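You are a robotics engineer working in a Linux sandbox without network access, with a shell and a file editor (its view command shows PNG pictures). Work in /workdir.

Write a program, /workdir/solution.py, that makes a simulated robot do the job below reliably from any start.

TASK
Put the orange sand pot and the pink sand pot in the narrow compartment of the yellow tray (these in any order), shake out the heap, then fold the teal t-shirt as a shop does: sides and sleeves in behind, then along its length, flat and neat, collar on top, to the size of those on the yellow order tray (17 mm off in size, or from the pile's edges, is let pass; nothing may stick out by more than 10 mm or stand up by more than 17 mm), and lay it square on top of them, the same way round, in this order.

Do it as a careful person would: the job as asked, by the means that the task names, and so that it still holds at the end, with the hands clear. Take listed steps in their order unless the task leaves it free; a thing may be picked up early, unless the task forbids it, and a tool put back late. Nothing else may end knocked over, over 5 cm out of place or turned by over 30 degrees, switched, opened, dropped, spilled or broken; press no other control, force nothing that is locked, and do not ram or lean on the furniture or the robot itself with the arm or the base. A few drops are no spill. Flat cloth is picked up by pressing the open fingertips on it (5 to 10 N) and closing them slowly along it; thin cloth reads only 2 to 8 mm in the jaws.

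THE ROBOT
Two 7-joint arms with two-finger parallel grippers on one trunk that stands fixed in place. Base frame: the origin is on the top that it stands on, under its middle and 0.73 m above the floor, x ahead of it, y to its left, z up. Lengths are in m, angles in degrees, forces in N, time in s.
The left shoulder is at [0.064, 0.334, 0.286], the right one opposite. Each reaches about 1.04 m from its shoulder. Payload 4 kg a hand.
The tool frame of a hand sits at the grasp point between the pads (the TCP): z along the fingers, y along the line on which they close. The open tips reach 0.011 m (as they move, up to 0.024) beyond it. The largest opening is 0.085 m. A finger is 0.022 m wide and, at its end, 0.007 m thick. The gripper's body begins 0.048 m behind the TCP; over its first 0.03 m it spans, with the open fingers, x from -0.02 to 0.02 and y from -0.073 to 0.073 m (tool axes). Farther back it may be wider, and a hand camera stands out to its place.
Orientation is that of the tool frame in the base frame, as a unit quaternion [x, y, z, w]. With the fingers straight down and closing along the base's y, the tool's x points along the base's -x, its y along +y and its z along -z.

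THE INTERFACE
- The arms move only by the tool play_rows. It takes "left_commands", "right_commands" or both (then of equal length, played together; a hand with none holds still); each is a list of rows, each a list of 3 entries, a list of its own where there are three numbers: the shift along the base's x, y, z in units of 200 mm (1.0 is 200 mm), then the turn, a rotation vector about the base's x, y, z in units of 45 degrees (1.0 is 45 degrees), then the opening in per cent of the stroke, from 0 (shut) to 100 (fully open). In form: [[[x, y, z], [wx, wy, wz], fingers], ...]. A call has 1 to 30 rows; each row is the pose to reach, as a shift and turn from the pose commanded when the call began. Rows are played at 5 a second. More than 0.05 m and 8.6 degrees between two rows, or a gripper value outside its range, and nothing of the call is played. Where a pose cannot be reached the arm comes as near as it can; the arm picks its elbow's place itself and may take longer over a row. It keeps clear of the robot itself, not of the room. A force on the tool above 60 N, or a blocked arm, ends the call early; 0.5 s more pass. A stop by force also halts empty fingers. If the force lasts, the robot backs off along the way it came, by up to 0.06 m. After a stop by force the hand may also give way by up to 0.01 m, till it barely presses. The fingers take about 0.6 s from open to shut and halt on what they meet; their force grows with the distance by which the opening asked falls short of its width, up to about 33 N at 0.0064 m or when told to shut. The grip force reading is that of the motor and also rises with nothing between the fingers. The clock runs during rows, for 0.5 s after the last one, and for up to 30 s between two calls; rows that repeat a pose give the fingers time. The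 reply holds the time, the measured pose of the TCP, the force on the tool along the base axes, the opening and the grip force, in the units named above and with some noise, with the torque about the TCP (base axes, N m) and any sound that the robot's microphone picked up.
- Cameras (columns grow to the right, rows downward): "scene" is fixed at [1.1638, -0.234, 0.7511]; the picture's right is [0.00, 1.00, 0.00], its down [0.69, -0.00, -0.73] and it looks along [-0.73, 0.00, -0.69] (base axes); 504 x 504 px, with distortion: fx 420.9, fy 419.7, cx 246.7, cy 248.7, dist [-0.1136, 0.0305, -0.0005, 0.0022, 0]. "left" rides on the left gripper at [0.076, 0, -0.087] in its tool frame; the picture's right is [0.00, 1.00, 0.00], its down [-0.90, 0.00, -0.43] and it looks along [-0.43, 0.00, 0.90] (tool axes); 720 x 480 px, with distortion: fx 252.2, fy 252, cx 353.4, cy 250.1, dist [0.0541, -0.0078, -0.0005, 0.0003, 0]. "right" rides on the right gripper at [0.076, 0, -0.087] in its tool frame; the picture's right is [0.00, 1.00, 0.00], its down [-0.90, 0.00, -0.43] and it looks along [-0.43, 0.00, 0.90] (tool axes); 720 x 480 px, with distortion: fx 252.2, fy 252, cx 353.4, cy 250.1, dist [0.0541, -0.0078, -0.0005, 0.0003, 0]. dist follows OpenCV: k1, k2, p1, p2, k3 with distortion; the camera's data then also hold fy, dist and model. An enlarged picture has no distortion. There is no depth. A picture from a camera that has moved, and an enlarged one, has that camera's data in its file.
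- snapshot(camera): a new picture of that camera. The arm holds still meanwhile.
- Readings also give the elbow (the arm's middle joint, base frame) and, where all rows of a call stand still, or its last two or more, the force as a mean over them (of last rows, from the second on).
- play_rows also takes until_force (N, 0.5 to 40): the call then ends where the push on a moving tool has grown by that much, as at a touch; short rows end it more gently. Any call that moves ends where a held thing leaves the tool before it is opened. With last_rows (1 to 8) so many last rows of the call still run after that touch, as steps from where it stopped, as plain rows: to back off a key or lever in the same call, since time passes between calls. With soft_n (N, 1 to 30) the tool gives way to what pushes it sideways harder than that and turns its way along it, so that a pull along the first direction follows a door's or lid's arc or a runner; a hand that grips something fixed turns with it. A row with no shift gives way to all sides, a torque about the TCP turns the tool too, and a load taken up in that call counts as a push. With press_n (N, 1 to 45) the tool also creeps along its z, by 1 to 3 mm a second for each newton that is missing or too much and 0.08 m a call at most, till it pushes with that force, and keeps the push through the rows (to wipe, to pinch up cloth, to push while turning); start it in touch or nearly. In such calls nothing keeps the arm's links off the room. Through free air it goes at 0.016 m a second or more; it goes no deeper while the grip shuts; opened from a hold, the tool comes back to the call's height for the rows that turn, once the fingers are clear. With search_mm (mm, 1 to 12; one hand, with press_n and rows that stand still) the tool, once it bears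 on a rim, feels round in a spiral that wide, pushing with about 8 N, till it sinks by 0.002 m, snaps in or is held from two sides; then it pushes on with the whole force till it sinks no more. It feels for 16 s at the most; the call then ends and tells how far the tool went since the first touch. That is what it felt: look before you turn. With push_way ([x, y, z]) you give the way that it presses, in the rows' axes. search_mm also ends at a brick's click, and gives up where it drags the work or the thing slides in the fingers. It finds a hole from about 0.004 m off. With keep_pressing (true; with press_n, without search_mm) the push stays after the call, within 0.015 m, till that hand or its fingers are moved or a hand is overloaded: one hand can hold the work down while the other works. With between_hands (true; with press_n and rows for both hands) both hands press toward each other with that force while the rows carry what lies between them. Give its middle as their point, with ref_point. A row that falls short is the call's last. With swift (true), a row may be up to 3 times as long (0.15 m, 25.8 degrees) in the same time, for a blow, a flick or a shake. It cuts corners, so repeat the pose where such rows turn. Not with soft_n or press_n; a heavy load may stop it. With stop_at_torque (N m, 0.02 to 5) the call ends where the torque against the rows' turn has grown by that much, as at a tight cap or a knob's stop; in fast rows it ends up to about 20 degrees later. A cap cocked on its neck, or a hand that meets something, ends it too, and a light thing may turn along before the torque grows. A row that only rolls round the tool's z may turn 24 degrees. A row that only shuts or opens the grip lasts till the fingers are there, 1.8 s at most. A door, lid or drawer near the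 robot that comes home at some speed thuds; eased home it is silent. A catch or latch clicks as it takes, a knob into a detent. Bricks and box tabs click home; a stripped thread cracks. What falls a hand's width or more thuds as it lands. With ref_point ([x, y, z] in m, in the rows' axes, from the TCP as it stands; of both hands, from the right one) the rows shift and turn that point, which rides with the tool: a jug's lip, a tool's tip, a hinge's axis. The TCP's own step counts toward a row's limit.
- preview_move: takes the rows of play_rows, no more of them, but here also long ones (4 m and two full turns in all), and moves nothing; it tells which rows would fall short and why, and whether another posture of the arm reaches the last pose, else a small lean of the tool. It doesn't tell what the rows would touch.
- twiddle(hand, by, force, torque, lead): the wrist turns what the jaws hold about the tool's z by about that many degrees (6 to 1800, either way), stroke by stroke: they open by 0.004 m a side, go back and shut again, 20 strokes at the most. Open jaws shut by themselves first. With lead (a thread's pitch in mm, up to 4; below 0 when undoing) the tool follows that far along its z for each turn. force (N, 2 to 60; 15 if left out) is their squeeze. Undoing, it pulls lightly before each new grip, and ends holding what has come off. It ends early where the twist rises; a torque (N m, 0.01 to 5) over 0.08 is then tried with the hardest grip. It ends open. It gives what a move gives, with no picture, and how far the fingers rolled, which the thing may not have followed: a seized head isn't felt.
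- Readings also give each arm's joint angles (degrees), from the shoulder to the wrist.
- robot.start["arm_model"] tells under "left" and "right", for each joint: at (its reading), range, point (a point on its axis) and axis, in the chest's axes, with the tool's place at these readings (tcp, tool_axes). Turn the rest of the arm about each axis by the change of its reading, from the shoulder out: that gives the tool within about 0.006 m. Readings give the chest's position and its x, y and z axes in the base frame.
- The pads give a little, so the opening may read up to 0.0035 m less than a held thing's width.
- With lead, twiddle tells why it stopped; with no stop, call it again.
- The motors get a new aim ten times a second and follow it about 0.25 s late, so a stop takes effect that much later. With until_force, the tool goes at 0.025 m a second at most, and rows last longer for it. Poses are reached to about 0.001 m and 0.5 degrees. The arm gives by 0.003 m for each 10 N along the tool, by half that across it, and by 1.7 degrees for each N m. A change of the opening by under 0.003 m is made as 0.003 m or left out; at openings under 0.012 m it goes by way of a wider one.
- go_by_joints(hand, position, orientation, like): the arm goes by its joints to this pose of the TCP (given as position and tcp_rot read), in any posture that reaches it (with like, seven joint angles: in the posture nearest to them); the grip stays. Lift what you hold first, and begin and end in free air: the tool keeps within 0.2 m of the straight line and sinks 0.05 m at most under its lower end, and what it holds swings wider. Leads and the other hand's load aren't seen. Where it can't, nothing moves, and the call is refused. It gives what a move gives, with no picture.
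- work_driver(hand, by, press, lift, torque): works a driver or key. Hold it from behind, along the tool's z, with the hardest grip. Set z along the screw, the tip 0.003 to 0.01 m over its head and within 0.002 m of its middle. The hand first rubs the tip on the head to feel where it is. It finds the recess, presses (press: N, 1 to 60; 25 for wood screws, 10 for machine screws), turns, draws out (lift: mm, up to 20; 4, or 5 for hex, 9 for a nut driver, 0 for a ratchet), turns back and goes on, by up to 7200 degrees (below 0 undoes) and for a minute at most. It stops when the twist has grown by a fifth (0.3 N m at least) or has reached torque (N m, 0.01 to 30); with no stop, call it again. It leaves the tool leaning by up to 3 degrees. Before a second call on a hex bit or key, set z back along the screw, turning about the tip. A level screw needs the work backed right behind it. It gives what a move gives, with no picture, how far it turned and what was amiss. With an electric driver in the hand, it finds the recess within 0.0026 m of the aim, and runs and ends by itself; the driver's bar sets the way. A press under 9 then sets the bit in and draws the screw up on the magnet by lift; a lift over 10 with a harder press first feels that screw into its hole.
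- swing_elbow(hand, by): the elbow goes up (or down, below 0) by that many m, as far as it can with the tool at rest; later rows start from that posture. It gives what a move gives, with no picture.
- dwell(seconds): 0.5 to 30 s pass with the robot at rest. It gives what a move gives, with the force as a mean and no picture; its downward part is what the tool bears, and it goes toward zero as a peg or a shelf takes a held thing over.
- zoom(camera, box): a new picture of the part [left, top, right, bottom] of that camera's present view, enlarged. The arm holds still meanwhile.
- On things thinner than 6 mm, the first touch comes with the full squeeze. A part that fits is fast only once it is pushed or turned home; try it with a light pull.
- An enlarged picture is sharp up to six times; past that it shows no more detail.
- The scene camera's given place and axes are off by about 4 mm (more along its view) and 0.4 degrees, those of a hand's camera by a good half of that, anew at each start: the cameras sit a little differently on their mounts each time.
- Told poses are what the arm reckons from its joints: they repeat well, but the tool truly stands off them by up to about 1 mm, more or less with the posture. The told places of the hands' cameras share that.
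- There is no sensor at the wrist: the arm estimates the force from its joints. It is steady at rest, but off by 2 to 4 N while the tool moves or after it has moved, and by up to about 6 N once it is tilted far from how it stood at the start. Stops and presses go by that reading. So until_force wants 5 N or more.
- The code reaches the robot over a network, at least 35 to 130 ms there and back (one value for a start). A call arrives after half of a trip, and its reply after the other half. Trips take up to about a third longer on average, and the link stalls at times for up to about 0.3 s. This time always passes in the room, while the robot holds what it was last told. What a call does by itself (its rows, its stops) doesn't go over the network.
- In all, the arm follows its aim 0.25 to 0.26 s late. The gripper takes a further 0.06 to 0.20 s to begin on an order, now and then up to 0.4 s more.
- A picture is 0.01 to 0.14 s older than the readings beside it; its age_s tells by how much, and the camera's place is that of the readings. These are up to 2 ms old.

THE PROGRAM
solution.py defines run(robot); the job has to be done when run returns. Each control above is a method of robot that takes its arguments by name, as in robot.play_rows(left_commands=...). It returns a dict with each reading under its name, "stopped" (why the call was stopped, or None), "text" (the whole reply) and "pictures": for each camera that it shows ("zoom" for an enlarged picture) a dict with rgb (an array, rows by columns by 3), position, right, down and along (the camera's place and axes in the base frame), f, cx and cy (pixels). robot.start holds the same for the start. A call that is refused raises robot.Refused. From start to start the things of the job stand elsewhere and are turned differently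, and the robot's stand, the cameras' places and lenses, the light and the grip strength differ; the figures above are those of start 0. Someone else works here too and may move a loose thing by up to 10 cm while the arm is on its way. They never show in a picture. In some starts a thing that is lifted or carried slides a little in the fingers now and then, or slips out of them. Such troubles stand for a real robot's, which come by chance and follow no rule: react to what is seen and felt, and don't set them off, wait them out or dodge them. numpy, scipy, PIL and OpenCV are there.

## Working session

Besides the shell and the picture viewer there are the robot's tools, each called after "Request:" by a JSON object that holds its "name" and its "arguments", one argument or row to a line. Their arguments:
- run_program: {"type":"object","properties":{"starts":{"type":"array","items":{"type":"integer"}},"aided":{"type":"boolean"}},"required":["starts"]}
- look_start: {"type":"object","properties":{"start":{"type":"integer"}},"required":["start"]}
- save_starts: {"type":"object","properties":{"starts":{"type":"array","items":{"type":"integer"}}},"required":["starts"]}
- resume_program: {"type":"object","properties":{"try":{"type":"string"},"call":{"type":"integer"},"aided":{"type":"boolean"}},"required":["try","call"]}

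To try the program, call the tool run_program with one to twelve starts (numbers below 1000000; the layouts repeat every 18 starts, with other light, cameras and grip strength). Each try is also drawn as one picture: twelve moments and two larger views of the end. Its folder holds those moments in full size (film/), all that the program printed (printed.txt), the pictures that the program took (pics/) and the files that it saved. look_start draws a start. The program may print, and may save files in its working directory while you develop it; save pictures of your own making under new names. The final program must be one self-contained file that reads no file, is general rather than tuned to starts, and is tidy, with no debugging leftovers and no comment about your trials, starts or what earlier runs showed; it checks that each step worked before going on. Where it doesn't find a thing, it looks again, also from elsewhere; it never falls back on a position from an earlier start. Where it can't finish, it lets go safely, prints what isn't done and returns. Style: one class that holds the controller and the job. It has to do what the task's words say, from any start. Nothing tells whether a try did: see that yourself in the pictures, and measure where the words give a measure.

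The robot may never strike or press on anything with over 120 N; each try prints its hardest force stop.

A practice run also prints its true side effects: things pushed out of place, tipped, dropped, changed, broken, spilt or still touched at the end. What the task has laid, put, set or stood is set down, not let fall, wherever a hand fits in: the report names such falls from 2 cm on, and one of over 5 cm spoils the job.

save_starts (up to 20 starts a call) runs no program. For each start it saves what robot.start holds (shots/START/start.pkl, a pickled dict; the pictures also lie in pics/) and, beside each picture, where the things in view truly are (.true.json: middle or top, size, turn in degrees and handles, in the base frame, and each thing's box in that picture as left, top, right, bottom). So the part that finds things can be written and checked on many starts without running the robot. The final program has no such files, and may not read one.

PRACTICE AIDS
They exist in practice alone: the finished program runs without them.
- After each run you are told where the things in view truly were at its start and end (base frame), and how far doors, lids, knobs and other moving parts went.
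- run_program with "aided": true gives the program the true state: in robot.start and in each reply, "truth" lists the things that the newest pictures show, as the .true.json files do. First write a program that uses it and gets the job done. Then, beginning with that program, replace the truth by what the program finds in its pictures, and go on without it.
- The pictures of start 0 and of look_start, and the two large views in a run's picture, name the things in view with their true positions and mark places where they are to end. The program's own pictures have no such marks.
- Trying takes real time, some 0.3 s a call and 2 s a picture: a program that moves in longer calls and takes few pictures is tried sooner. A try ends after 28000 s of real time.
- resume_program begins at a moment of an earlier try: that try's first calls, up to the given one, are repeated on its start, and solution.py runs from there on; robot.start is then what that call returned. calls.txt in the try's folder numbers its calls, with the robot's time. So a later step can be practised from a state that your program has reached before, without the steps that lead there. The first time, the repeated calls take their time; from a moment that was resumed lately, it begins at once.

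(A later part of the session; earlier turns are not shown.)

```bash
cd /workdir/dev; sed -n 420,934p final.py
```

```text
        """Where to pinch a tip of the cloth, and the way inward from there."""
        inward = unit(shirt.points[np.abs(shirt.points - tip) < 0.06].mean() - tip)
        return dict(at=shirt.points[np.abs(shirt.points - tip - 0.026 * inward) < 0.016].mean(), inward=inward)

    def flap_spot(self, shirt):
        """Where to pinch the flap that sticks out most from the bulk of the cloth."""
        depth = cv2.distanceTransform(shirt.mask, cv2.DIST_L2, 5)
        radius = 0.65 * depth.max()
        beyond = (cv2.distanceTransform((depth < radius).astype(np.uint8), cv2.DIST_L2, 5) - radius) * shirt.mask
        beyond[(MAP.real < 0.11) | (MAP.real > self.tray.near - 0.03)] = 0
        if beyond.max() <= 0:
            raise Slipped('no flap of the t-shirt lies free')
        flap = self.largest((beyond > min(3, beyond.max() / 2)).astype(np.uint8))
        return self.tip_spot(shirt, places(cv2.minMaxLoc(beyond * flap)[3])[0])

    def take_ends(self, shirt):
        """Take the heap by a tip and by its other end."""
        spot = self.flap_spot(shirt)
        hand = 'left' if 0.27 < abs(spot['at'] - SHOULDER['left']) < 0.66 else 'right'
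        self.move(self.aside(OTHER[hand]))
        self.pinch({hand: dict(spot, yaw=self.yaw_for(hand, spot['at'], spot['inward']))})
        self.carry({hand: dict(at=(spot['at'] + 0.37) / 2, z=0.28)})
        self.draw_out(hand)

    def draw_out(self, hand):
        """Draw what one hand holds out over the table, and take its far end with the other."""
        other, way = OTHER[hand], 1j * SIDE[hand]
        start = 0.37 - 0.25 * way
        self.carry({hand: dict(at=start, z=0.53)})
        self.carry(*[{hand: dict(at=start + (on + 0.03) * way, z=z)} for on, z in self.laying_curve(0.49)],
                   {hand: dict(at=start + 0.53 * way, z=0.015)})
        shirt = self.see_shirt(other, 0.36 - 0.08 * way)
        spot = self.tip_spot(shirt, shirt.points[np.argmax(np.abs(shirt.points - self.pose(hand)[0]))])
        self.pinch({other: dict(spot, yaw=self.yaw_for(other, spot['at'], spot['inward']))})

    def take_sleeves(self, shirt, fit):
        """Take both sleeves, if they lie well apart."""
        tips = self.unfolded(fit, np.array([SLEEVE_TIP, SLEEVE_TIP.conjugate()]))
        if len(fit) > 3:
            tips = np.where(self.past_fold(fit, tips) > 0, self.mirrored(fit, tips), tips)
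        spots = [self.tip_spot(shirt, shirt.points[np.argmin(np.abs(shirt.points - tip))]) for tip in tips]
        if abs(spots[0]['at'] - spots[1]['at']) < 0.25:
            return False
        self.pinch({hand: dict(spot, yaw=self.yaw_for(hand, spot['at'], spot['inward']))
                    for hand, spot in zip(self.share(spots[0]['at'], spots[1]['at']), spots)})
        return True

    def shake_out(self):
        """Lift what both hands hold, shake it and lay it down."""
        span = np.clip(abs(self.pose('left')[0] - self.pose('right')[0]), 0.16, 0.47)
        self.carry(*self.swing(0.46, 1j * span, 0.40, {hand: self.pose(hand)[2] for hand in SIDE}))
        self.carry(*[self.pair(0.46 + ahead, 1j * span, z) for ahead, z in [(0.03, 0.46), (0.03, 0.46), (0, 0.38), (0, 0.38)] * 2],
                   swift=True)
        self.lay(0.26, -1, 1j * span, 0.32, slip=0.04)

    def lay(self, end, way, axis, length, slip=0.02, clear=0.025, level=0.0, **more):
        """Lay down what hangs from both hands, drawing it along a way until the hands are at end."""
        touch = end - way * (length + slip)
        self.carry(self.pair(touch - way * 1.5 * clear, axis, level + length + clear, **more), rest=2)
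        legs = [self.pair(touch + way * (on + slip * min(1, 3 * on / length)), axis, level + z, **more)
                for on, z in self.laying_curve(length)]
        self.carry(*legs, self.pair(end, axis, level + 0.006, **more), step=0.04)
        self.release(*SIDE)

    def grab_spot(self, shirt, fit, point, inward, inset, corner):
        """Where a point of the outline lies, if it can be pinched there alone; else None."""
        flat = self.unfolded(fit, np.array([point, point + inward * inset]))
        if len(fit) > 3:
            other = self.mirrored(fit, flat)
            layers = cv2.pointPolygonTest(cells(self.unfolded(fit, OUTLINE)).astype(np.float32), cells(other[1]).tolist(), True)
            if layers * CELL > -0.02:
                return None
            if self.past_fold(fit, flat[1]) > 0:
                flat = other
        inward = unit(flat[1] - flat[0])
        local = (shirt.points - flat[0]) / inward
        near = local[np.abs(local) < 0.06] if corner else local[(np.abs(local.imag) < 0.008) & (np.abs(local.real) < 0.09)]
        if len(near) < 10 or abs(near.real.min()) > (0.04 if corner or len(fit) > 3 else 0.075):
            return None
        edge = near[near.real < near.real.min() + 0.004].mean()
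        return dict(at=flat[0] + inward * (edge + inset - 0.002), inward=inward)

    def hang_and_lay(self, shirt, fit, edge):
        """Hang the shirt by its hem or its shoulders and lay it down along x, face up.

        Gives the fit that it should have then, or None if that edge can't be had.
        """
        point, inward, inset = GRIPS[edge]
        spots = [self.grab_spot(shirt, fit, p, i, inset, edge == 'hem')
                 for p, i in ((point, inward), (np.conj(point), np.conj(inward)))]
        if None in spots:
            return None
        hands = self.share(spots[0]['at'], spots[1]['at'])
        spots = dict(zip(hands, spots))
        held = point + inward * inset
        axis = spots['left']['at'] - spots['right']['at']
        turn, yaws = degrees(1j / axis), {}
        for hand, spot in spots.items():
            twist = (degrees(1j * axis / spot['inward']) + 90) % 180 - 90
            ends = [x + 1j * held.imag * SIDE[hand] for x in (0.15, 0.65)]
            spot['yaw'] = max((degrees(spot['inward']) + 90 + 180 * k for k in (-1, 0, 1, 2)), key=lambda yaw: min(
                [self.yaw_margin(hand, spot['at'], yaw)] + [self.yaw_margin(hand, at, yaw + turn + twist) for at in ends]))
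            yaws[hand] = spot['yaw'] + turn + twist
        self.pinch(spots)
        axis = 2j * held.imag
        length = max(held.real, LENGTH - held.real)
        self.carry(*self.swing(0.40, axis, length + 0.04, yaws), rest=1)
        print_may_be_covered = len(fit) > 3 and edge == 'hem'
        down = SIDE[hands[0]] * (1 if shirt.printed is not None or print_may_be_covered else -1)
        way = down if edge == 'hem' else -down
        middle = min(0.355, self.tray.near - 0.012 - LENGTH / 2) - (0.035j if way > 0 else 0.01j)
        self.lay(middle + way * (length - LENGTH / 2), way, axis, length, **(dict(slip=0.0, clear=0.015) if way > 0 else {}))
        return [middle.real, middle.imag, np.angle(down)]

    @staticmethod
    def extent(points, origin, way):
        """How far the cloth reaches back and forth along a line."""
        local = (points - origin) / way
        on = local.real[np.abs(local.imag) < 0.004]
        return np.array([on.min() - CELL / 2, on.max() + CELL / 2]) if len(on) else np.zeros(2)

    def lies_open(self, shirt, fit, leeway):
        """Whether the shirt lies face up along x, with no part of its body turned under."""
        if len(fit) > 3 or shirt.printed is None or abs(np.sin(fit[2])) > 0.3:
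            return False
        down, middle = np.exp(1j * fit[2]), complex(fit[0], fit[1])
        short = [LENGTH - np.interp(abs(across), HALF_OUTLINE.imag[:7], HALF_OUTLINE.real[:7])
                 - np.ptp(self.extent(shirt.points, middle + 1j * across * down, down)) for across in (-0.09, 0, 0.09)]
        narrow = [2 * HEM_CORNER.imag - np.ptp(self.extent(shirt.points, middle + on * down, 1j * down)) for on in (0.06, 0.16)]
        return np.abs(short + narrow).max() < leeway and ((shirt.printed.mean() - middle) / down).real < 0

    def spread(self):
        """Work the shirt until it lies open. Gives what is seen of it, and its fit."""
        expected, passes = None, []
        for attempt in range(20):
            shirt = self.see_shirt()
            score, fit = self.best_fit(shirt, [expected], 1) if expected else (0, None)
            if score < 0.8:
                score, fit = self.fit_outline(shirt)
            if passes[-1:] == ['shoulders'] and score > 0.85 and self.lies_open(shirt, fit, 0.02 + 0.006 * passes.count('shoulders')):
                return shirt, fit
            known = score > 0.8 + 0.06 * (len(fit) > 3) and len(passes) < 6
            edges = ['shoulders'] if passes[-1:] == ['hem'] and shirt.printed is not None else ['hem', 'shoulders']
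            expected = None
            try:
                for edge in edges if known else ():
                    expected = self.hang_and_lay(shirt, fit, edge)
                    if expected:
                        passes.append(edge)
                        break
                else:
                    if not (known and 'sleeves' not in passes and self.take_sleeves(shirt, fit)):
                        passes, known = [], False
                        self.take_ends(shirt)
                    passes += ['sleeves'] * known
                    self.shake_out()
            except Slipped:
                self.let_go()
        raise Failed('the t-shirt would not lie open')

    def let_go(self):
        """Open the hands. Cloth that hangs from them is first lowered onto the middle of the table."""
        shut = [hand for hand in SIDE if self.grip[hand] == 0]
        poses = {hand: self.pose(hand) for hand in shut if self.holds(hand)}
        if any(pose[1].real > 0.04 for pose in poses.values()):
            shift = 0.40 - np.mean([self.pose(hand)[0] for hand in shut])
            goals = {hand: dict(at=self.pose(hand)[0] + shift, lean=self.pose(hand)[3]) for hand in shut}
            self.move({hand: dict(z=0.35) for hand in shut}, goals, {hand: dict(z=0.05) for hand in shut})
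        if shut:
            self.release(*shut)

    # ---------------------------------------------------------------- tray and pots

    @staticmethod
    def blueness(view):
        return np.where(view.sum(-1) > 10, view[..., 2] / (view[..., 0] + 1), 1)

    @staticmethod
    def box(points, way):
        """Middle and size of the box round some points, along a way and across it."""
        local = points / way
        low, high = (complex(f(local.real), f(local.imag)) for f in (np.min, np.max))
        return (low + high) / 2 * way, high - low + CELL * (0.5 + 0.5j)

    def footprint(self):
        """Corners of a rectangle a little larger than the pile."""
        half = self.pile.size / 2 + 0.01 + 0.01j
        return self.pile.at + self.pile.collar * np.array([half, half.conjugate(), -half, -half.conjugate()])

    def tray_in(self, picture, covered):
        """The tray and the pile on it, if a picture shows all of both. A covered pile goes with the tray."""
        view = self.top_view(picture, TRAY_RIM)
        yellow = (self.blueness(view) < 0.72).astype(np.uint8)
        tray = self.largest(self.paint(yellow.copy(), self.footprint(), 1)) & yellow if covered else self.largest(yellow)
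        if tray.sum() * CELL ** 2 < 0.01 or (cv2.dilate(tray, disc(1)) & (view.sum(-1) <= 10)).any():
            return None
        corners = places(cv2.boxPoints(cv2.minAreaRect(cv2.findNonZero(tray))))
        way = unit(max(corners[1:3] - corners[:2], key=abs))
        middle, size = self.box(places(cv2.findNonZero(tray)), way)
        if covered:
            if abs(size - self.tray.size) > 0.01:
                return None
            way *= np.sign((way / self.tray.way).real)
            turn = way / self.tray.way
            pile = SimpleNamespace(**dict(vars(self.pile), at=middle + (self.pile.at - self.tray.at) * turn,
                                          collar=self.pile.collar * turn))
        else:
            pile = self.pile_in(picture, tray, way)
            if pile is None:
                return None
            way *= np.sign(((pile.at - middle) / way).real)
        return SimpleNamespace(at=middle, way=way, size=size, near=corners.real.min(),
                               narrow=middle - way * (size.real / 2 - NARROW_FROM_END)), pile

    def pile_in(self, picture, tray, way):
        """The pile on the tray. Its collar is at the end farther from its print."""
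        teal = self.teal(self.top_view(picture, PILE_EDGE)) & cv2.dilate(tray, disc(3))
        pile = self.largest(teal)
        if pile.sum() * CELL ** 2 < 0.02 or not (pile > teal).any():
            return None
        at, size = self.box(places(cv2.findNonZero(pile)), way)
        printed = MAP[pile > teal].mean() - at
        collar = -way * np.sign((printed / way).real)
        return SimpleNamespace(at=at, size=size + SOFT_EDGES, collar=collar, printed=printed / collar)

    def lids_in(self, picture):
        """Where a picture shows the white lids of upright pots."""
        view = self.top_view(picture, POT)
        blue, seen = self.blueness(view), view[..., 0] > 10
        white = (blue > 1.22) & (blue < 1.85) & (view[..., 0] > 0.45 * np.median(view[..., 0][seen]))
        radius = np.hypot(*np.mgrid[-16:17, -16:17]) * CELL / (POT / 2)
        core, lid, round_it = (cv2.filter2D(mask.astype(np.float32), -1, part / part.sum()) for mask, part in (
            (white, radius < 0.85), (white, radius < 1.1), (white | ~seen, (radius > 1.2) & (radius < 1.45))))
        count, patches = cv2.connectedComponents(((core > 0.93) & (round_it < 0.4)).astype(np.uint8))
        fits = [(lid - 0.5 * round_it) * (patches == k) for k in range(1, count)]
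        return [places(np.argwhere(fit > fit.max() - 0.04)[:, ::-1]).mean() for fit in fits]

    def see_tray(self, covered=False):
        """Find the tray and the pile, looking again from elsewhere if need be. Gives the picture."""
        for at in (self.tray.at - 0.05 if self.tray else 0.69 - 0.16j, 0.6 - 0.2j, 0.72 - 0.02j, 0.55 + 0.1j):
            picture = self.look('right', at, 0.40, 10)
            found = self.tray_in(picture, covered)
            if found:
                self.tray, self.pile = found
                return picture
        raise (Slipped if covered else Failed)('the yellow tray with its pile cannot be made out')

    def stowed(self, lid):
        local = (lid - self.tray.narrow) / self.tray.way
        return abs(local.real) < NARROW_FROM_END - 0.02 and abs(local.imag) < self.tray.size.imag / 2 - 0.015

    def put_pots(self):
        for attempt in range(10):
            lids = self.lids_in(self.see_tray())
            stowed = [lid for lid in lids if self.stowed(lid)]
            if len(stowed) == 2:
                return
            loose = [lid for lid in lids if not self.stowed(lid)]
            for at in (0.48 - 0.2j, 0.5 - 0.36j, 0.45 + 0.1j):
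                loose = loose or [lid for lid in self.lids_in(self.look('right', at)) if not self.stowed(lid)]
            if not loose:
                raise Failed('a sand pot is nowhere to be seen')
            inward = 1j * self.tray.way * np.sign((1j * self.tray.way).real)
            mouth = self.tray.narrow - inward * (self.tray.size.imag / 2 + POT)
            slot = self.tray.narrow + inward * 0.045 * (-1 if any(((lid - self.tray.narrow) / inward).real > 0 for lid in stowed) else 1)
            if self.take_pot(min(loose, key=lambda lid: abs(lid - mouth)), inward):
                self.set_pot(mouth, slot, inward)
        raise Failed('the sand pots are not both in the narrow compartment')

    def take_pot(self, at, closing):
        """Come down round a pot in steps, making sure after each that it still stands there."""
        yaw = degrees(closing) + 90
        for z, leeway in ((0.12, 0.05), (POT + 0.012, 0.01), (0.011, 0.008)):
            self.move({'right': dict(at=at, z=z, yaw=yaw, grip=90)}, **(dict(until_force=7) if z < POT else dict(rest=1)))
            if self.now['stopped']:
                break
            lids = sorted(self.lids_in(self.picture('right', 0.6)), key=lambda lid: abs(lid - at))
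            if not lids or abs(lids[0] - at) > leeway or self.stowed(lids[0]):
                break
            at = lids[0]
            if z > 0.1 and len(lids) > 1 and abs(lids[1] - at) < 0.11 and not self.stowed(lids[1]):
                yaw = (degrees(lids[1] - at) - 45) % 180 + 45
        else:
            self.move({'right': dict(grip=0)})
            if abs(self.now['right_finger_gap'] - POT) < 0.006:
                return True
            self.move({'right': dict(grip=90)})
        self.move({'right': dict(z=0.12)})
        return False

    def set_pot(self, mouth, slot, along):
        """Carry the pot low to the tray, lift it over the rim with room for it to sag, and set it down."""
        grasp = self.pose('right')[1].real
        self.move({'right': dict(z=grasp + 0.006)}, {'right': dict(at=mouth, z=grasp + 0.008, yaw=degrees(along) + 90)},
                  {'right': dict(z=grasp + TRAY_RIM + 0.025)}, step=0.03)
        if self.now['right_finger_gap'] > POT / 2:
            self.move({'right': dict(at=slot)}, step=0.03)
        if self.now['right_finger_gap'] > POT / 2:
            self.move({'right': dict(z=grasp + TRAY_FLOOR - 0.001)}, until_force=15)
        self.move({'right': dict(grip=72)})
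        self.move({'right': dict(z=0.12)})

    # ---------------------------------------------------------------- folding

    def spine(self, shirt, fit):
        """The middle of the open shirt's collar, and the way down from there to the middle of its hem."""
        top, down = self.unfolded(fit, 0), np.exp(1j * fit[2])
        local, tips = (shirt.points - top) / down, []
        for across in (0.054, -0.054):
            band = local[np.abs(local.imag - across) < 0.035]
            tips.append(band[band.real < band.real.min() + 0.003].mean())
        neck = top + down * np.mean(tips)
        return neck, unit(self.unfolded(fit, LENGTH) - neck)

    def fold_sides(self, shirt, fit):
        """Hang the shirt from one side's fold line, and lay it down to and fro, collar to the left.

        The far side goes down first, the middle on top of it, and the near side trails under.
        """
        neck, down = self.spine(shirt, fit)
        half, ridge = self.pile.size.imag / 2, PINCH / 100 * STROKE / 2
        line = neck + down * (LENGTH / 2 + 1j * (half - 0.015))
        ends = line + down * (self.extent(shirt.points, line, down) + [0.024 + 0.005j, -0.02 + 0.009j])
        yaw = degrees(1j * down) % 180 + 90
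        self.pinch({hand: dict(at=at, yaw=yaw, inward=side * down) for (hand, side), at in zip(SIDE.items(), ends)})
        axis = 1j * (abs(ends[0] - ends[1]) + 0.008)
        edge = STRIP_TOP - 0.045j - axis / 2 + half
        self.carry(*self.swing(edge, axis, 0.36, {hand: yaw + degrees(-1j / down) for hand in SIDE}), rest=1)

        def path(hand):
            width = 2 * half - (0.054 if hand == 'left' else 0.059)
            turn = edge + SIDE[hand] * axis / 2 - ridge - width
            back = [(on, z + 0.005, -20 * on / width) for on, z in self.laying_curve(width)[:-1]]
            return [dict(at=turn + on, z=z, lean=lean) for on, z, lean in (
                (0.12, 0.33, 0), (0.01, 0.25, 0), (-0.06, width - 0.012, 0), *back, (width, 0.01, -20))]
        self.carry(*[dict(zip(SIDE, leg)) for leg in zip(*map(path, SIDE))], step=0.035)
        self.release(*SIDE)

    def see_strip(self):
        """The shirt with its sides in, if they are in all along: its points, its collar end and the way down."""
        shirt = self.see_shirt('right', STRIP_TOP - 0.22j, 0.012)
        top, down = shirt.points.mean(), -1j
        for _ in range(3):
            along = ((shirt.points - top) / down).real
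            if np.ptp(along) < LENGTH - 0.025 or shirt.printed is None:
                raise Slipped('the t-shirt does not lie straight and face up with its sides in')
            top, depths = top + down * (along.min() - CELL / 2), np.arange(0.045, np.ptp(along) - 0.02, 0.01)
            edges = np.array([self.extent(shirt.points, top + depth * down, 1j * down) for depth in depths])
            slope, offset = np.polyfit(depths, edges.mean(1), 1)
            top, down = top + 1j * down * offset, down * unit(1 + 1j * slope)
        excess = np.ptp(edges, axis=1) - self.pile.size.imag
        if excess.max() > 0.012 or np.median(excess) < -0.028:
            raise Slipped('the sides of the t-shirt are not in to the width of the pile')
        return shirt.points, top, down

    def lay_on_pile(self, points, top, down):
        """Lift the strip by its fold line, so that it doubles, and lay it on the pile, its ends first.

        The pinches are wide and well in from the edges. The hands lean apart to keep clear of each
        other, and farther than they did to pinch, which keeps the sides shut while the strip hangs.
        """
        free, line = FOLD_DEPTH - WIDE_PINCH / 100 * STROKE / 2, top + FOLD_DEPTH * down
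        ends = self.extent(points, line, 1j * down) + [0.048, -0.048]
        middle, span, up = line + 1j * down * ends.mean(), np.ptp(ends), -down

        def leg(at, z, way, leans, skew=0.004, **more):
            return {hand: dict(at=at + side * (0.5j * span + skew) * way, z=z, yaw=degrees(way) - 90 * side,
                               lean=-1j * way * lean, inward=-1j * side * way, **more)
                    for (hand, side), lean in zip(SIDE.items(), leans)}
        spots = leg(middle, 0.012, up, LEAN0, 0)
        self.move(self.aside('right'))
        self.ready('left', spots['left']['yaw'])
        self.move({'left': dict(spots['left'], at=middle - 0.11 + 0.1j, z=0.13, lean=10)})
        self.pinch({'right': spots['right']}, 0.004, WIDE_PINCH)
        self.move({'right': dict(spots['right'], lean=-1j * up * (LEAN0[0] - 27))})
        self.pinch({'left': spots['left']}, 0.004, WIDE_PINCH)

        way, slip, leans = self.pile.collar * np.exp(-1j * np.radians(TURN)), 0.03, (28 - 12j, 3 + 20j)
        touch = self.pile.at - self.pile.collar * FOLD_DEPTH / 2 + way * (FOLD_DEPTH + 0.014 + slip)
        end = touch - way * (free + slip)
        self.carry(leg(middle, 0.1, up, (LEAN0[0] - 10j, LEAN0[0] - 26 + 5j)), leg(middle, PILE_TOP + free + 0.04, up, (24 - 15j, -3 + 8j)),
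                   step=0.03)
        self.carry(leg(touch + 0.01 * way, PILE_TOP + free + 0.03, way, (27 - 18j, 3 + 12j)), rest=2, step=0.03)
        self.carry(*[leg(touch - way * (on + slip * min(1, 3 * on / free)), PILE_TOP + 0.008 + z, way, (27 - 16j, 3 + 15j))
                     for on, z in self.laying_curve(free)[:-1]], leg(end, PILE_TOP + 0.022, way, leans), step=0.03)
        self.move(leg(end - 0.012 * way, PILE_TOP + 0.022, way, leans, grip=45), step=0.004)
        self.move(leg(end - 0.05 * way, PILE_TOP + 0.03, way, leans), step=0.015)
        self.withdraw(*SIDE)

    # ---------------------------------------------------------------- smoothing and checking

    def survey(self):
        """What lies on the pile, as maps over PACK. Its heights are where three pictures show the same grain."""
        spots = self.pile.at + self.pile.collar * PACK
        pictures = [self.look('right', self.pile.at + shift, 0.30, 12) for shift in (-0.02 - 0.06j, -0.02 + 0.06j, 0.03)]

        def mismatch(z):
            greys = [np.log(self.top_view(picture, z, spots).sum(-1) + 10) for picture in pictures]
            grains = [grey - cv2.GaussianBlur(grey, (0, 0), 3) for grey in greys]
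            grains = [grain / np.sqrt(cv2.GaussianBlur(grain ** 2, (0, 0), 3) + 1e-6) for grain in grains]
            return cv2.GaussianBlur(np.var(grains, axis=0), (0, 0), 4) + 8 * max(0, z - PACK_TOP)
        view = self.top_view(pictures[-1], PACK_TOP - 0.008, spots)
        teal = self.teal(view)
        cloth, levels = self.largest(teal), np.arange(0.03, 0.11, 0.001)
        best = np.argmin([mismatch(z) for z in levels], axis=0).astype(np.uint8)
        return SimpleNamespace(view=view, teal=teal, cloth=cloth,
                               heights=levels[cv2.morphologyEx(best * cloth, cv2.MORPH_OPEN, disc(5))])

    @staticmethod
    def longest_crease(pack):
        """Length of the longest dark line along the pack: a pleat, or the edge of a layer that sticks out."""
        plain = cv2.erode(pack.cloth, disc(10)) & cv2.erode(pack.teal, disc(6)) & (np.abs(PACK - 0.1) > 0.075)
        grey = cv2.GaussianBlur(np.log(pack.view.sum(-1) + 10), (0, 0), sigmaX=4, sigmaY=1)
        dark = plain & (cv2.morphologyEx(grey, cv2.MORPH_BLACKHAT, np.ones((11, 1), np.uint8)) > 0.1)
        return 0.001 * cv2.connectedComponentsWithStats(dark)[2][1:, cv2.CC_STAT_WIDTH].max(initial=0)

    def flaws(self, pack):
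        """Each flaw of the pack, as a share of what may pass."""
        cloth, size = pack.cloth > 0, self.pile.size
        along, across = np.abs(PACK.real[0] + 0.0125) < 0.0825, np.abs(PACK.imag[:, 0]) < 0.065
        sides = [np.where(cloth, sign * PACK.imag, 0).max(0)[along] for sign in (1, -1)]
        fold, collar = np.where(cloth, -PACK.real, 0).max(1)[across], np.where(cloth, PACK.real, 0).max()
        widths = [np.median(sides[0] + sides[1]), (sides[0] + sides[1]).max()]
        edges = [f(side) - size.imag / 2 for side in sides for f in (np.median, np.max)]
        edges += [end - size.real / 2 for end in (np.median(fold), fold.max(), collar)]
        level, printed = np.median(pack.heights[np.ix_(across, along)]), PACK[pack.cloth > pack.teal]
        return {
            'is not on the pile': (PACK_TOP - level) / MAY_STAND_UP,
            'is not face up, the same way round': abs(printed.mean() - self.pile.printed) / 0.035 if len(printed) > 2000 else np.inf,
            'is off in size': np.abs([fold.max() + collar - size.real, *(np.array(widths) - size.imag)]).max() / MAY_BE_OFF,
            'is off the edges of the pile': np.abs(edges).max() / MAY_BE_OFF,
            'sticks out': max(edge.max() - np.percentile(edge, 60) for edge in (*sides, fold)) / MAY_STICK_OUT,
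            'is creased': self.longest_crease(pack) / MAY_CREASE,
            'stands up': (pack.heights.max() - min(level, PACK_TOP)) / MAY_STAND_UP}

    def pat(self, spots, depth):
        """Pat places on the pack down to this far over the pile."""
        over = [dict(at=self.pile.at + self.pile.collar * spot, z=PACK_TOP + 0.033, yaw=degrees(self.pile.collar) + 90, grip=28)
                for spot in spots]
        legs = [leg for pose in over for leg in (pose, dict(z=PILE_TOP + depth), dict(z=pose['z']))]
        if not self.move(*[{'right': leg} for leg in [dict(over[0], z=0.14)] + legs]):
            self.withdraw('right')

    @staticmethod
    def humps(pack):
        """The highest places of the pack."""
        heights = cv2.GaussianBlur(pack.heights, (0, 0), 4) * (np.abs(PACK.real) < 0.1) * (np.abs(PACK.imag) < 0.08)
        spots = []
        for _ in range(8):
            spots.append(PACK.flat[heights.argmax()])
            heights[np.abs(PACK - spots[-1]) < 0.02] = 0
        return spots

    def smooth(self):
        """Pat the pack flat for as long as that can make it pass. Gives its flaws."""
        self.see_tray(covered=True)
        self.pat([complex(along, across) for across in (0.022, -0.022, 0.066, -0.066) for along in (-0.075, -0.02, 0.025, 0.07)], 0.009)
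        for again in (True, True, False):
            pack = self.survey()
            flaws = self.flaws(pack)
            if not again or flaws['stands up'] < 0.7 or any(share > 1 for flaw, share in flaws.items() if flaw != 'stands up'):
                return flaws
            self.pat(self.humps(pack), 0.007)

    def take_back(self):
        """If the shirt lies on the pile, take it off by its collar and shake it out again."""
        pack = self.survey()
        on_pile = (pack.heights > PILE_TOP + 0.01) & (np.abs(PACK.real) < 0.105) & (np.abs(PACK.imag) < 0.09)
        spots = PACK[cv2.erode(on_pile.astype(np.uint8), disc(15)) > 0]
        if len(spots) < 1000:
            return
        at = self.pile.at + self.pile.collar * spots[np.argmin(np.abs(spots - (0.1 + 0.04j)))]
        self.pinch({'right': dict(at=at, yaw=self.yaw_for('right', at, self.pile.collar), inward=-self.pile.collar)}, PILE_TOP + 0.006)
        self.carry({'right': dict(z=0.3)}, {'right': dict(at=0.42 + 1j * at.imag, z=0.45)})
        self.draw_out('right')
        self.shake_out()

    # ---------------------------------------------------------------- the job

    def put_shirt(self):
        """Fold the shirt onto the pile; take it back and fold it anew until it passes with a margin."""
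        for attempt, allowance in enumerate(ALLOWANCES):
            try:
                if attempt:
                    self.take_back()
                self.fold_sides(*self.spread())
                self.see_tray()
                self.lay_on_pile(*self.see_strip())
                faults = ['the folded t-shirt ' + flaw for flaw, share in self.smooth().items() if share > allowance]
            except (Slipped, self.robot.Refused) as trouble:
                faults = [str(trouble)]
                self.let_go()
            if not faults:
                return
        raise Failed('; '.join(faults))

    def run(self):
        steps = {'putting the sand pots in the narrow compartment': self.put_pots,
                 'folding the t-shirt onto the pile': self.put_shirt}
        try:
            self.ready('right', 180)
            self.ready('left', 90)
            for name, step in list(steps.items()):
                step()
                del steps[name]
            print('Done: the sand pots are in the narrow compartment, and the t-shirt lies folded on the pile.')
        except (Failed, self.robot.Refused) as trouble:
            print(f'Not done: {" and ".join(steps)} ({trouble}).')
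            self.let_go()
        for hand in SIDE:
            self.move(self.aside(hand))


def run(robot):
    Job(robot).run()
```

```bash
cd /workdir/dev; cat wrap.py; echo ------; cat real2.py; echo ------; cat ids.py | head -30; echo -----; cat rs.py; echo ----; cat ee.py; echo ----; cat vq.py; echo; cat pm.py; ls /workdir; nproc
```

```text
import time, json, traceback
class Dev(Job):
    def __init__(self, robot):
        super().__init__(robot)
        self.t0 = time.time(); self.file = open('log.txt', 'w'); self.n = 0; self.cam = 'right'
        self.truth = robot.start.get('truth'); self.k = 0
    def log(self, *a):
        print(f'[{self.now["t"]:.1f} {time.time()-self.t0:.0f}s]', *a, file=self.file, flush=True)
    def fmt(self, h):
        p = self.pose(h)
        return f"{h[0]} ({p[0].real:.3f},{p[0].imag:.3f},{p[1].real:.4f}) yaw {p[2].real:.0f} lean ({p[3].real:.0f},{p[3].imag:.0f}) gap {self.now[h+'_finger_gap']} F {self.now[h+'_wrist_force']} q {[round(a) for a in self.now[h+'_joint angles']]} el {np.round(self.now[h+'_elbow'],2).tolist()}"
    def move(self, *legs, **kw):
        ok = super().move(*legs, **kw)
        hands = [h for h in SIDE if any(h in l for l in legs)]
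        if not ok and 'press_n' not in kw or self.now['stopped']:
            self.log('!! SHORT', self.now['stopped'], {h: {k: np.round(v, 3) for k, v in legs[-1].get(h, {}).items()} for h in hands}, self.now['text'][:300].replace('\n', ' '))
        for h in hands: self.log('    ', 'press' if 'press_n' in kw else 'move', self.fmt(h))
        return ok
    def thing(self, name):
        for x in self.truth or []:
            if x['name'] == name: return x
    def picture(self, hand, *a):
        self.cam = hand
        real = self.robot
        class Spy:
            start = real.start
            def zoom(s, **k):
                r = real.zoom(**k); self.truth = r.get('truth'); return r
        self.robot = Spy()
        try: p = super().picture(hand, *a)
        finally: self.robot = real
        t = self.thing('teal t-shirt')
        if t: self.log('truth', {k: t[k] for k in ('own_corners', 'neck', 'lies_open', 'top_z')}, t['centre'][2])
        return p
    def save(self, tag, view, crop=True, name='v'):
        self.n += 1
        im = np.clip(view, 0, 255).astype(np.uint8)
        if crop: im = im[45:345, 70:450]
        im = np.ascontiguousarray(im[:, :, ::-1]); cv2.putText(im, tag, (3, 14), 0, 0.45, (255, 255, 255), 1)
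        cv2.imwrite(f'{name}{self.n:02d}.png', im)
    def colour(self, view):
        return view * self.wood.get(self.cam, 1)
    def see_shirt(self, *a):
        s = super().see_shirt(*a); t = self.thing('teal t-shirt') or {}
        self.save(f"{self.now['t']:.0f}s open {t.get('lies_open')} top {t.get('top_z')}", self.colour(s.view))
        return s
    def fit_outline(self, shirt):
        r = super().fit_outline(shirt); self.log('fit', round(r[0], 3), np.round(r[1], 3).tolist()); return r
    def see_strip(self):
        p, top, down = super().see_strip()
        w = [round(float(np.ptp(self.extent(p, top + d * down, 1j * down))), 3) for d in np.arange(0.045, 0.42, 0.03)]
        self.log('strip', np.round(top, 3), round(degrees(down), 1), 'len', round(np.ptp(((p - top) / down).real) + CELL, 3), 'widths', w)
        return p, top, down
    def see_tray(self, covered=False):
        r = super().see_tray(covered); self.log('tray', covered, self.tray, self.pile, [x for x in self.truth or [] if x['name'].startswith(('folded', 'yellow'))]); return r
    def pinch(self, spots, *a):
        self.log('pinch', {h: np.round(s['at'], 3).item() for h, s in spots.items()}, a)
        super().pinch(spots, *a)
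    def survey(self):
        s = super().survey(); t = self.thing('teal t-shirt') or {}
        F = {k: round(float(v), 2) for k, v in Job.flaws(self, s).items()}
        self.log('survey', dict(flaws=F, pile=(complex(self.pile.at), complex(self.pile.collar)), truth=t, lean=LEAN0, turn=TURN, k=self.k, n=self.n + 1))
        im = np.ascontiguousarray(np.clip(self.colour(s.view), 0, 255).astype(np.uint8))
        hm = np.ascontiguousarray(cv2.applyColorMap(np.clip((s.heights - 0.046) / 0.04 * 255, 0, 255).astype('B'), cv2.COLORMAP_TURBO)[:, :, ::-1])
        for i in (im, hm): cv2.rectangle(i, (150 - 114, 135 - 94), (150 + 114, 135 + 94), (255, 0, 0), 1)
        self.save(f"top {t.get('top_z')} " + ' '.join(f'{v:.2f}' for v in F.values()), np.hstack([im, hm]), False, 'p')
        return s
def traced(name):
    def method(self, *a, **k):
        self.log('>>', name, *[x for x in a if isinstance(x, str)])
        try: r = getattr(Job, name)(self, *a, **k)
        except Exception as e:
            self.log('<< EXC', name, repr(e)); raise
        self.log('<<', name)
        return r
    setattr(Dev, name, method)
for _n in 'put_pots spread take_ends take_sleeves shake_out hang_and_lay fold_sides lay_on_pile smooth take_back let_go'.split(): traced(_n)
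------

ORDER = [n % 18 for n in range(124, 136)]
ALLOWANCES = (0.0, 0.8)
def run(robot):
    class D(Dev):
        def lay_on_pile(s, *a):
            global LEAN0
            LEAN0 = [(17, 13), (21, 18), (21, 13), (17, 18)][(ORDER.index(me) + s.k) % 4]; s.k += 1
            super().lay_on_pile(*a)
    s = D(robot)
    me = IDS[min(IDS, key=lambda k: np.hypot(*(np.array(k) - s.thing('orange sand pot')['centre'][:2])))]
    s.log(me)
    try: s.run()
    except Exception:
        s.log(traceback.format_exc()); print(traceback.format_exc()[-300:])
------
IDS = {(0.52, -0.274): 0, (0.499, -0.229): 1, (0.507, -0.277): 2, (0.491, -0.239): 3, (0.517, -0.236): 4, (0.506, -0.22): 5, (0.518, -0.224): 6, (0.5, -0.242): 7, (0.523, -0.281): 8, (0.502, -0.249): 9, (0.504, -0.277): 10, (0.512, -0.262): 11, (0.513, -0.247): 12, (0.496, -0.266): 13, (0.5, -0.237): 14, (0.496, -0.276): 15, (0.5, -0.282): 16, (0.522, -0.239): 17}
-----
# summary of a run: steps, exceptions, surveys
import sys,re,glob,numpy as np
inf=np.inf
def parse(D):
    L=open(D+'/log.txt').read().split('\n'); out=[]; t=None; seq=''
    for l in L:
        if '] truth' in l: t=eval(l[l.index('{'):l.rindex('}')+1])
        for a,b in (('>> take_ends','E'),('>> take_sleeves','S'),('>> hang_and_lay hem','h'),('>> hang_and_lay shoulders','s'),('>> take_back','B'),('>> fold_sides','F'),('>> lay_on_pile','L'),('>> let_go','!')):
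            if a in l: seq+=b
        if '<< EXC' in l: out.append(('exc',l))
        if '] strip (' in l:
            m=re.search(r'strip \((.*?)\) (\S+) len (\S+) widths (.*)',l); top=complex(m[1]); d=np.exp(1j*np.radians(float(m[2])))
            q=np.array([-((complex(*p[:2])-top)/d).imag for p in t['own_corners']+[t['neck']]]) if t else np.zeros(5)
            out.append(('strip',dict(L=float(m[3]),W=eval(m[4]),q=q,top=t and t['top_z'])))
        if '] survey' in l: out.append(('survey',eval(l[l.index('{'):]))); seq+='.'
    return seq,out,L[-2].split(']')[0]
if __name__=='__main__':
  for D in sorted(glob.glob(f'/workdir/runs/{sys.argv[1]}_start*'),key=lambda d:int(d.split('start')[1])):
    seq,out,end=parse(D); print(D[14:],seq,end)
    last=None
    for i,(k,v) in enumerate(out):
        if k=='exc': print('   ',v[:150])
        if k=='strip': st=v
        if k=='survey' and (i+1==len(out) or out[i+1][0]!='survey'):
            T=v['truth']; at,c=v['pile']; W=st['W']
            q=np.array([((complex(*p[:2])-at)/c).imag for p in T['own_corners']+[T['neck']]]) if T else np.zeros(5)
            print(f"    p{v['n']:02d}",v['lean'],f"W {W[1]*1e3:.0f} {W[6]*1e3:.0f} {W[-1]*1e3:.0f} stop {st['top']} neck {st['q'][4]*1e3:3.0f}->{q[4]*1e3:3.0f} hem",np.round(st['q'][:2]*1e3).astype(int),np.round(q[:2]*1e3).astype(int),T.get('top_z'),' '.join(f'{x:5.2f}' for x in v['flaws'].values()),'OK' if max(v['flaws'].values())<=0.8 else 'ok' if max(v['flaws'].values())<=1 else '')
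----
import sys,re,glob,numpy as np
for D in sorted(glob.glob(f'/workdir/runs/{sys.argv[1]}_start*'),key=lambda d:int(d.split('start')[1])):
    L=open(D+'/log.txt').read().split('\n'); t=None; mode=None; out=[]
    for l in L:
        if '] truth' in l: t=eval(l[l.index('{'):l.rindex('}')+1])
        if '>> take_ends' in l or '>> take_back' in l or '>> take_sleeves' in l: mode=l.split()[-1][5]; n=0; out.append(mode.upper()+':')
        if '>> shake_out' in l or '>> hang' in l or '>> fold' in l: mode=None
        if '] pinch' in l and mode:
            for h,p in eval(l[l.index('{'):l.index('}')+1]).items():
                d=[abs(complex(*c[:2])-p) for c in t['own_corners']]; k=int(np.argmin(d))
                held='*' if n==0 and mode=='e' and p.real<0.33 else ''
                out[-1]+=f"{held}{'HHSS'[k]}{d[k]*100:.0f} "; n+=1
        if '>> fold_sides' in l: out.append('F')
    print(D[-3:],'| '.join(out))
----
import sys,glob,cv2,numpy as np
ims=[]
for a in sys.argv[2:]:
    k,lo,hi=a.split(':')
    for f in sorted(glob.glob(f'/workdir/runs/{sys.argv[1]}_start{k}/v*.png'),key=lambda f:int(f.split('/v')[-1][:-4])):
        n=int(f.split('/v')[-1][:-4])
        if int(lo)<=n<=int(hi):
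            im=cv2.resize(cv2.imread(f),(228,180),interpolation=cv2.INTER_AREA); cv2.putText(im,f'{k}/{n}',(3,175),0,.45,(255,255,255),1); ims.append(im)
n=8
while len(ims)%n: ims.append(ims[0]*0)
cv2.imwrite('/tmp/m.png',np.vstack([np.hstack(ims[i:i+n]) for i in range(0,len(ims),n)]))

# montage of final surveys of each attempt
import sys,glob,cv2,numpy as np
from rs import parse
ims=[]
for D in sorted(glob.glob(f'/workdir/runs/{sys.argv[1]}_start*'),key=lambda d:int(d.split('start')[1])):
    seq,out,end=parse(D)
    for i,(k,v) in enumerate(out):
        if k=='survey' and (i+1==len(out) or out[i+1][0]!='survey') and v['flaws']['is not on the pile']<1:
            im=cv2.imread(f"{D}/p{v['n']:02d}.png")[:,:300].copy(); im=np.clip(im*200./np.percentile(im[...,2],85),0,255).astype('B')
            cv2.putText(im,f"{D[-3:]} {v['lean']}",(3,264),0,.5,(255,255,255),1); ims.append(im)
n=6
while len(ims)%n: ims.append(ims[0]*0)
cv2.imwrite('/tmp/m.png',np.vstack([np.hstack(ims[i:i+n]) for i in range(0,len(ims),n)]))
dev
pics
runs
shots
solution.py
start0
tmp
2
```

```bash
cd /workdir/dev; python3 rs.py 028; python3 ee.py 028; python3 pm.py 028
```

```text
028_start124 EhsFL..B.EhsF!! [533.0 2454s
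    p09 (17, 13) W 180 186 180 stop 0.03 neck -11->  7 hem [ 61 -60] [ 40 -71] 0.08 -0.00  0.37  0.98  0.55  0.56  1.64  0.76 
028_start125 EhsShshsFL.B.EEhsShsFL. [801.5 3533s
    p11 (21, 18) W 174 178 170 stop 0.025 neck  -1-> 14 hem [ 51 -53] [ 32 -66] 0.079 -0.00  0.26  0.67  0.84  0.90  0.02  0.59 ok
    p22 (21, 13) W 172 176 166 stop 0.024 neck  -2-> 30 hem [ 52 -44] [ 42 -43] 0.08  0.06  0.26  0.72  0.64  0.70  0.00  0.65 OK
028_start126 EhshshsFL.B.EhsFL.! [689.3 3272s
    p10 (21, 13) W 174 180 190 stop 0.029 neck  12-> 14 hem [  66 -102] [  55 -113] 0.084  0.12  0.49  1.31  1.45  1.00  0.33  0.53 
    p18 (17, 18) W 176 178 196 stop 0.025 neck  -8->-10 hem [ 48 -64] [  25 -110] 0.08  0.12  0.17  0.67  1.10  0.50  1.80  0.65 
028_start127 EhshsFL..B.EEhsSEEEhshsFL.. [972.6 4217s
    p10 (17, 18) W 188 190 190 stop 0.027 neck -13->  4 hem [ 41 -57] [ 58 -68] 0.078  0.18  0.62  0.76  0.77  0.60  0.02  0.65 OK
    p28 (17, 13) W 178 184 194 stop 0.028 neck  -7-> -1 hem [ 56 -59] [ 68 -61] 0.079 -0.00  0.41  0.37  0.30  0.30  0.00  0.59 OK
028_start128 EhsFL...B.!! [375.0 1602s
    p10 (17, 13) W 180 182 174 stop 0.028 neck   2-> 12 hem [ 68 -46] [ 30 -70] 0.08 -0.24  0.37  0.64  0.55  0.80  0.00  1.00 ok
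    [367.7 1596s] << EXC take_back Slipped('the cloth slipped or caught on the way')
028_start129 EhsFL...B.hsSEhsFL.! [617.6 2952s
    p10 (21, 18) W 174 182 184 stop 0.026 neck   4->  2 hem [ 65 -70] [ 71 -89] 0.074 -0.24  0.30  0.51  0.81  0.50  0.02  0.71 ok
    p17 (21, 13) W 182 182 190 stop 0.026 neck  -7->-21 hem [ 24 -62] [  8 -80] 0.08 -0.29  0.10  1.13  1.42  0.70  0.07  1.00 
028_start130 EhsFL.B.EhsFL.! [621.9 2934s
    p08 (21, 13) W 174 176 160 stop 0.023 neck  -7-> -3 hem [ 56 -40] [ 16 -62] 0.078  0.18  0.30  0.68  0.67  0.80  0.00  0.53 OK
    p16 (17, 18) W 176 174 180 stop 0.031 neck  -9-> 14 hem [ 65 -58] [ 84 -82] 0.076  0.18  0.26  0.99  0.63  0.80  0.00  0.35 ok
028_start131 EhsFL.B.EEEhsSEEhsSEEEEhsSEEhsSEhsSEhsShhsFL.! [1434.1 5724s
    p08 (17, 18) W 186 188 180 stop 0.026 neck  -5->  4 hem [ 59 -47] [ 66 -76] 0.082 -0.47  0.06  1.81  1.14  0.66  0.00  1.24 
    p44 (17, 13) W 188 192 186 stop 0.026 neck   1-> -0 hem [ 45 -63] [ 51 -88] 0.078 -0.41  0.44  1.69  1.43  0.80  0.04  1.06 
028_start132 EhsFL.B.EEEEEEEEEEEhsFL. [1143.7 4965s
    p07 (17, 13) W 184 182 190 stop 0.025 neck  11-> -6 hem [ 45 -63] [ 52 -86] 0.08 -0.29  0.26  1.29  1.71  1.10  0.93  0.82 
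    p35 (21, 18) W 174 170 168 stop 0.028 neck  -9->-14 hem [ 54 -46] [ 43 -59] 0.077 -0.12  0.08  0.29  0.50  0.20  0.02  0.53 OK
028_start133 EhsF!B.hsSEEhsFL.! [505.2 2408s
    p07 (21, 13) W 174 170 168 stop 0.028 neck  -9->278 hem [ 54 -46] [369 237] 0.029  1.47  0.11  1.35  0.73  0.30  0.02  0.88 
    p15 (21, 18) W 186 184 180 stop 0.026 neck  -4-> -5 hem [ 24 -62] [  21 -101] 0.078 -0.24  0.31  1.24  1.27  0.60  0.02  0.65 
028_start134 Ehsh!EEhsFL.B.hsSEEEEEEhsFL.! [1079.4 4739s
    [184.9 764s] << EXC hang_and_lay Slipped('the cloth slipped or caught on the way')
    p14 (21, 13) W 172 174 168 stop 0.025 neck   1-> 11 hem [ 63 -53] [ 62 -91] 0.078 -0.00  0.20  0.59  0.56  0.70  0.44  0.35 OK
    p31 (17, 18) W 178 176 172 stop 0.036 neck  -8->  3 hem [ 57 -31] [ 65 -47] 0.078 -0.06  0.07  1.13  0.86  0.60  0.00  0.47 
028_start135 EhsFL.B.EhsSEEhsShhshsFL.. [882.2 3971s
    p08 (17, 18) W 176 180 172 stop 0.025 neck  -7-> -2 hem [ 58 -42] [ 46 -47] 0.08 -0.18  0.12  1.24  0.80  0.50  0.22  0.71 
    p25 (17, 13) W 174 180 182 stop 0.024 neck   7-> 17 hem [ 56 -38] [ 62 -95] 0.077 -0.12  0.26  0.51  0.73  0.30  0.27  0.59 OK
124 E:*S2 S3 | F| B:H4 H2 | E:S3 H1 | F
125 E:*S0 H3 | S:S3 S3 | F| B:H2 H4 | E:*H3 S3 | E:S3 H3 | S:S3 S3 | F
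126 E:*S1 H3 | F| B:H2 H1 | E:S2 S1 | F
127 E:*S1 H3 | F| B:H1 H2 | E:*H7 S4 | E:*H8 S6 | S:| E:*S17 H9 | E:*S15 H3 | E:*H5 S2 | F
128 E:*S0 S1 | F| B:H3 
129 E:*S1 S2 | F| B:H3 H3 | S:| E:S2 H3 | F
130 E:*S1 S2 | F| B:S3 H0 | E:S3 S2 | F
131 E:*S1 S1 | F| B:H2 H1 | E:*H1 S3 | E:*H4 S6 | E:*H2 S9 | S:| E:*H7 S3 | E:*H6 S1 | S:S1 S5 | E:*S1 H2 | E:*S1 H2 | E:*S3 H3 | E:*S3 H2 | S:S1 S3 | E:*S1 H3 | E:*H3 S12 | S:| E:*S17 H2 | S:| E:S1 H3 | S:S4 S3 | F
132 E:*S1 H3 | F| B:H1 H2 | E:*S3 H2 | E:*H4 S7 | E:*H6 S6 | E:*H3 S1 | E:*H5 S1 | E:*H4 S7 | E:*H5 S1 | E:*H3 S5 | E:*H2 S6 | E:*H2 S13 | E:S2 S2 | F
133 E:*S1 S2 | F| B:| S:| E:S8 H3 | E:*H2 S2 | F
134 E:*S1 H3 | E:H3 S3 | E:S2 S2 | F| B:H1 H1 | S:| E:*S13 H6 | E:H3 S3 | E:*H5 S9 | E:*H1 S5 | E:*H3 S5 | E:*H3 S3 | F
135 E:*S1 S1 | F| B:H0 H4 | E:*S16 H2 | S:| E:*S9 H2 | E:S3 H3 | S:S1 S2 | F
```

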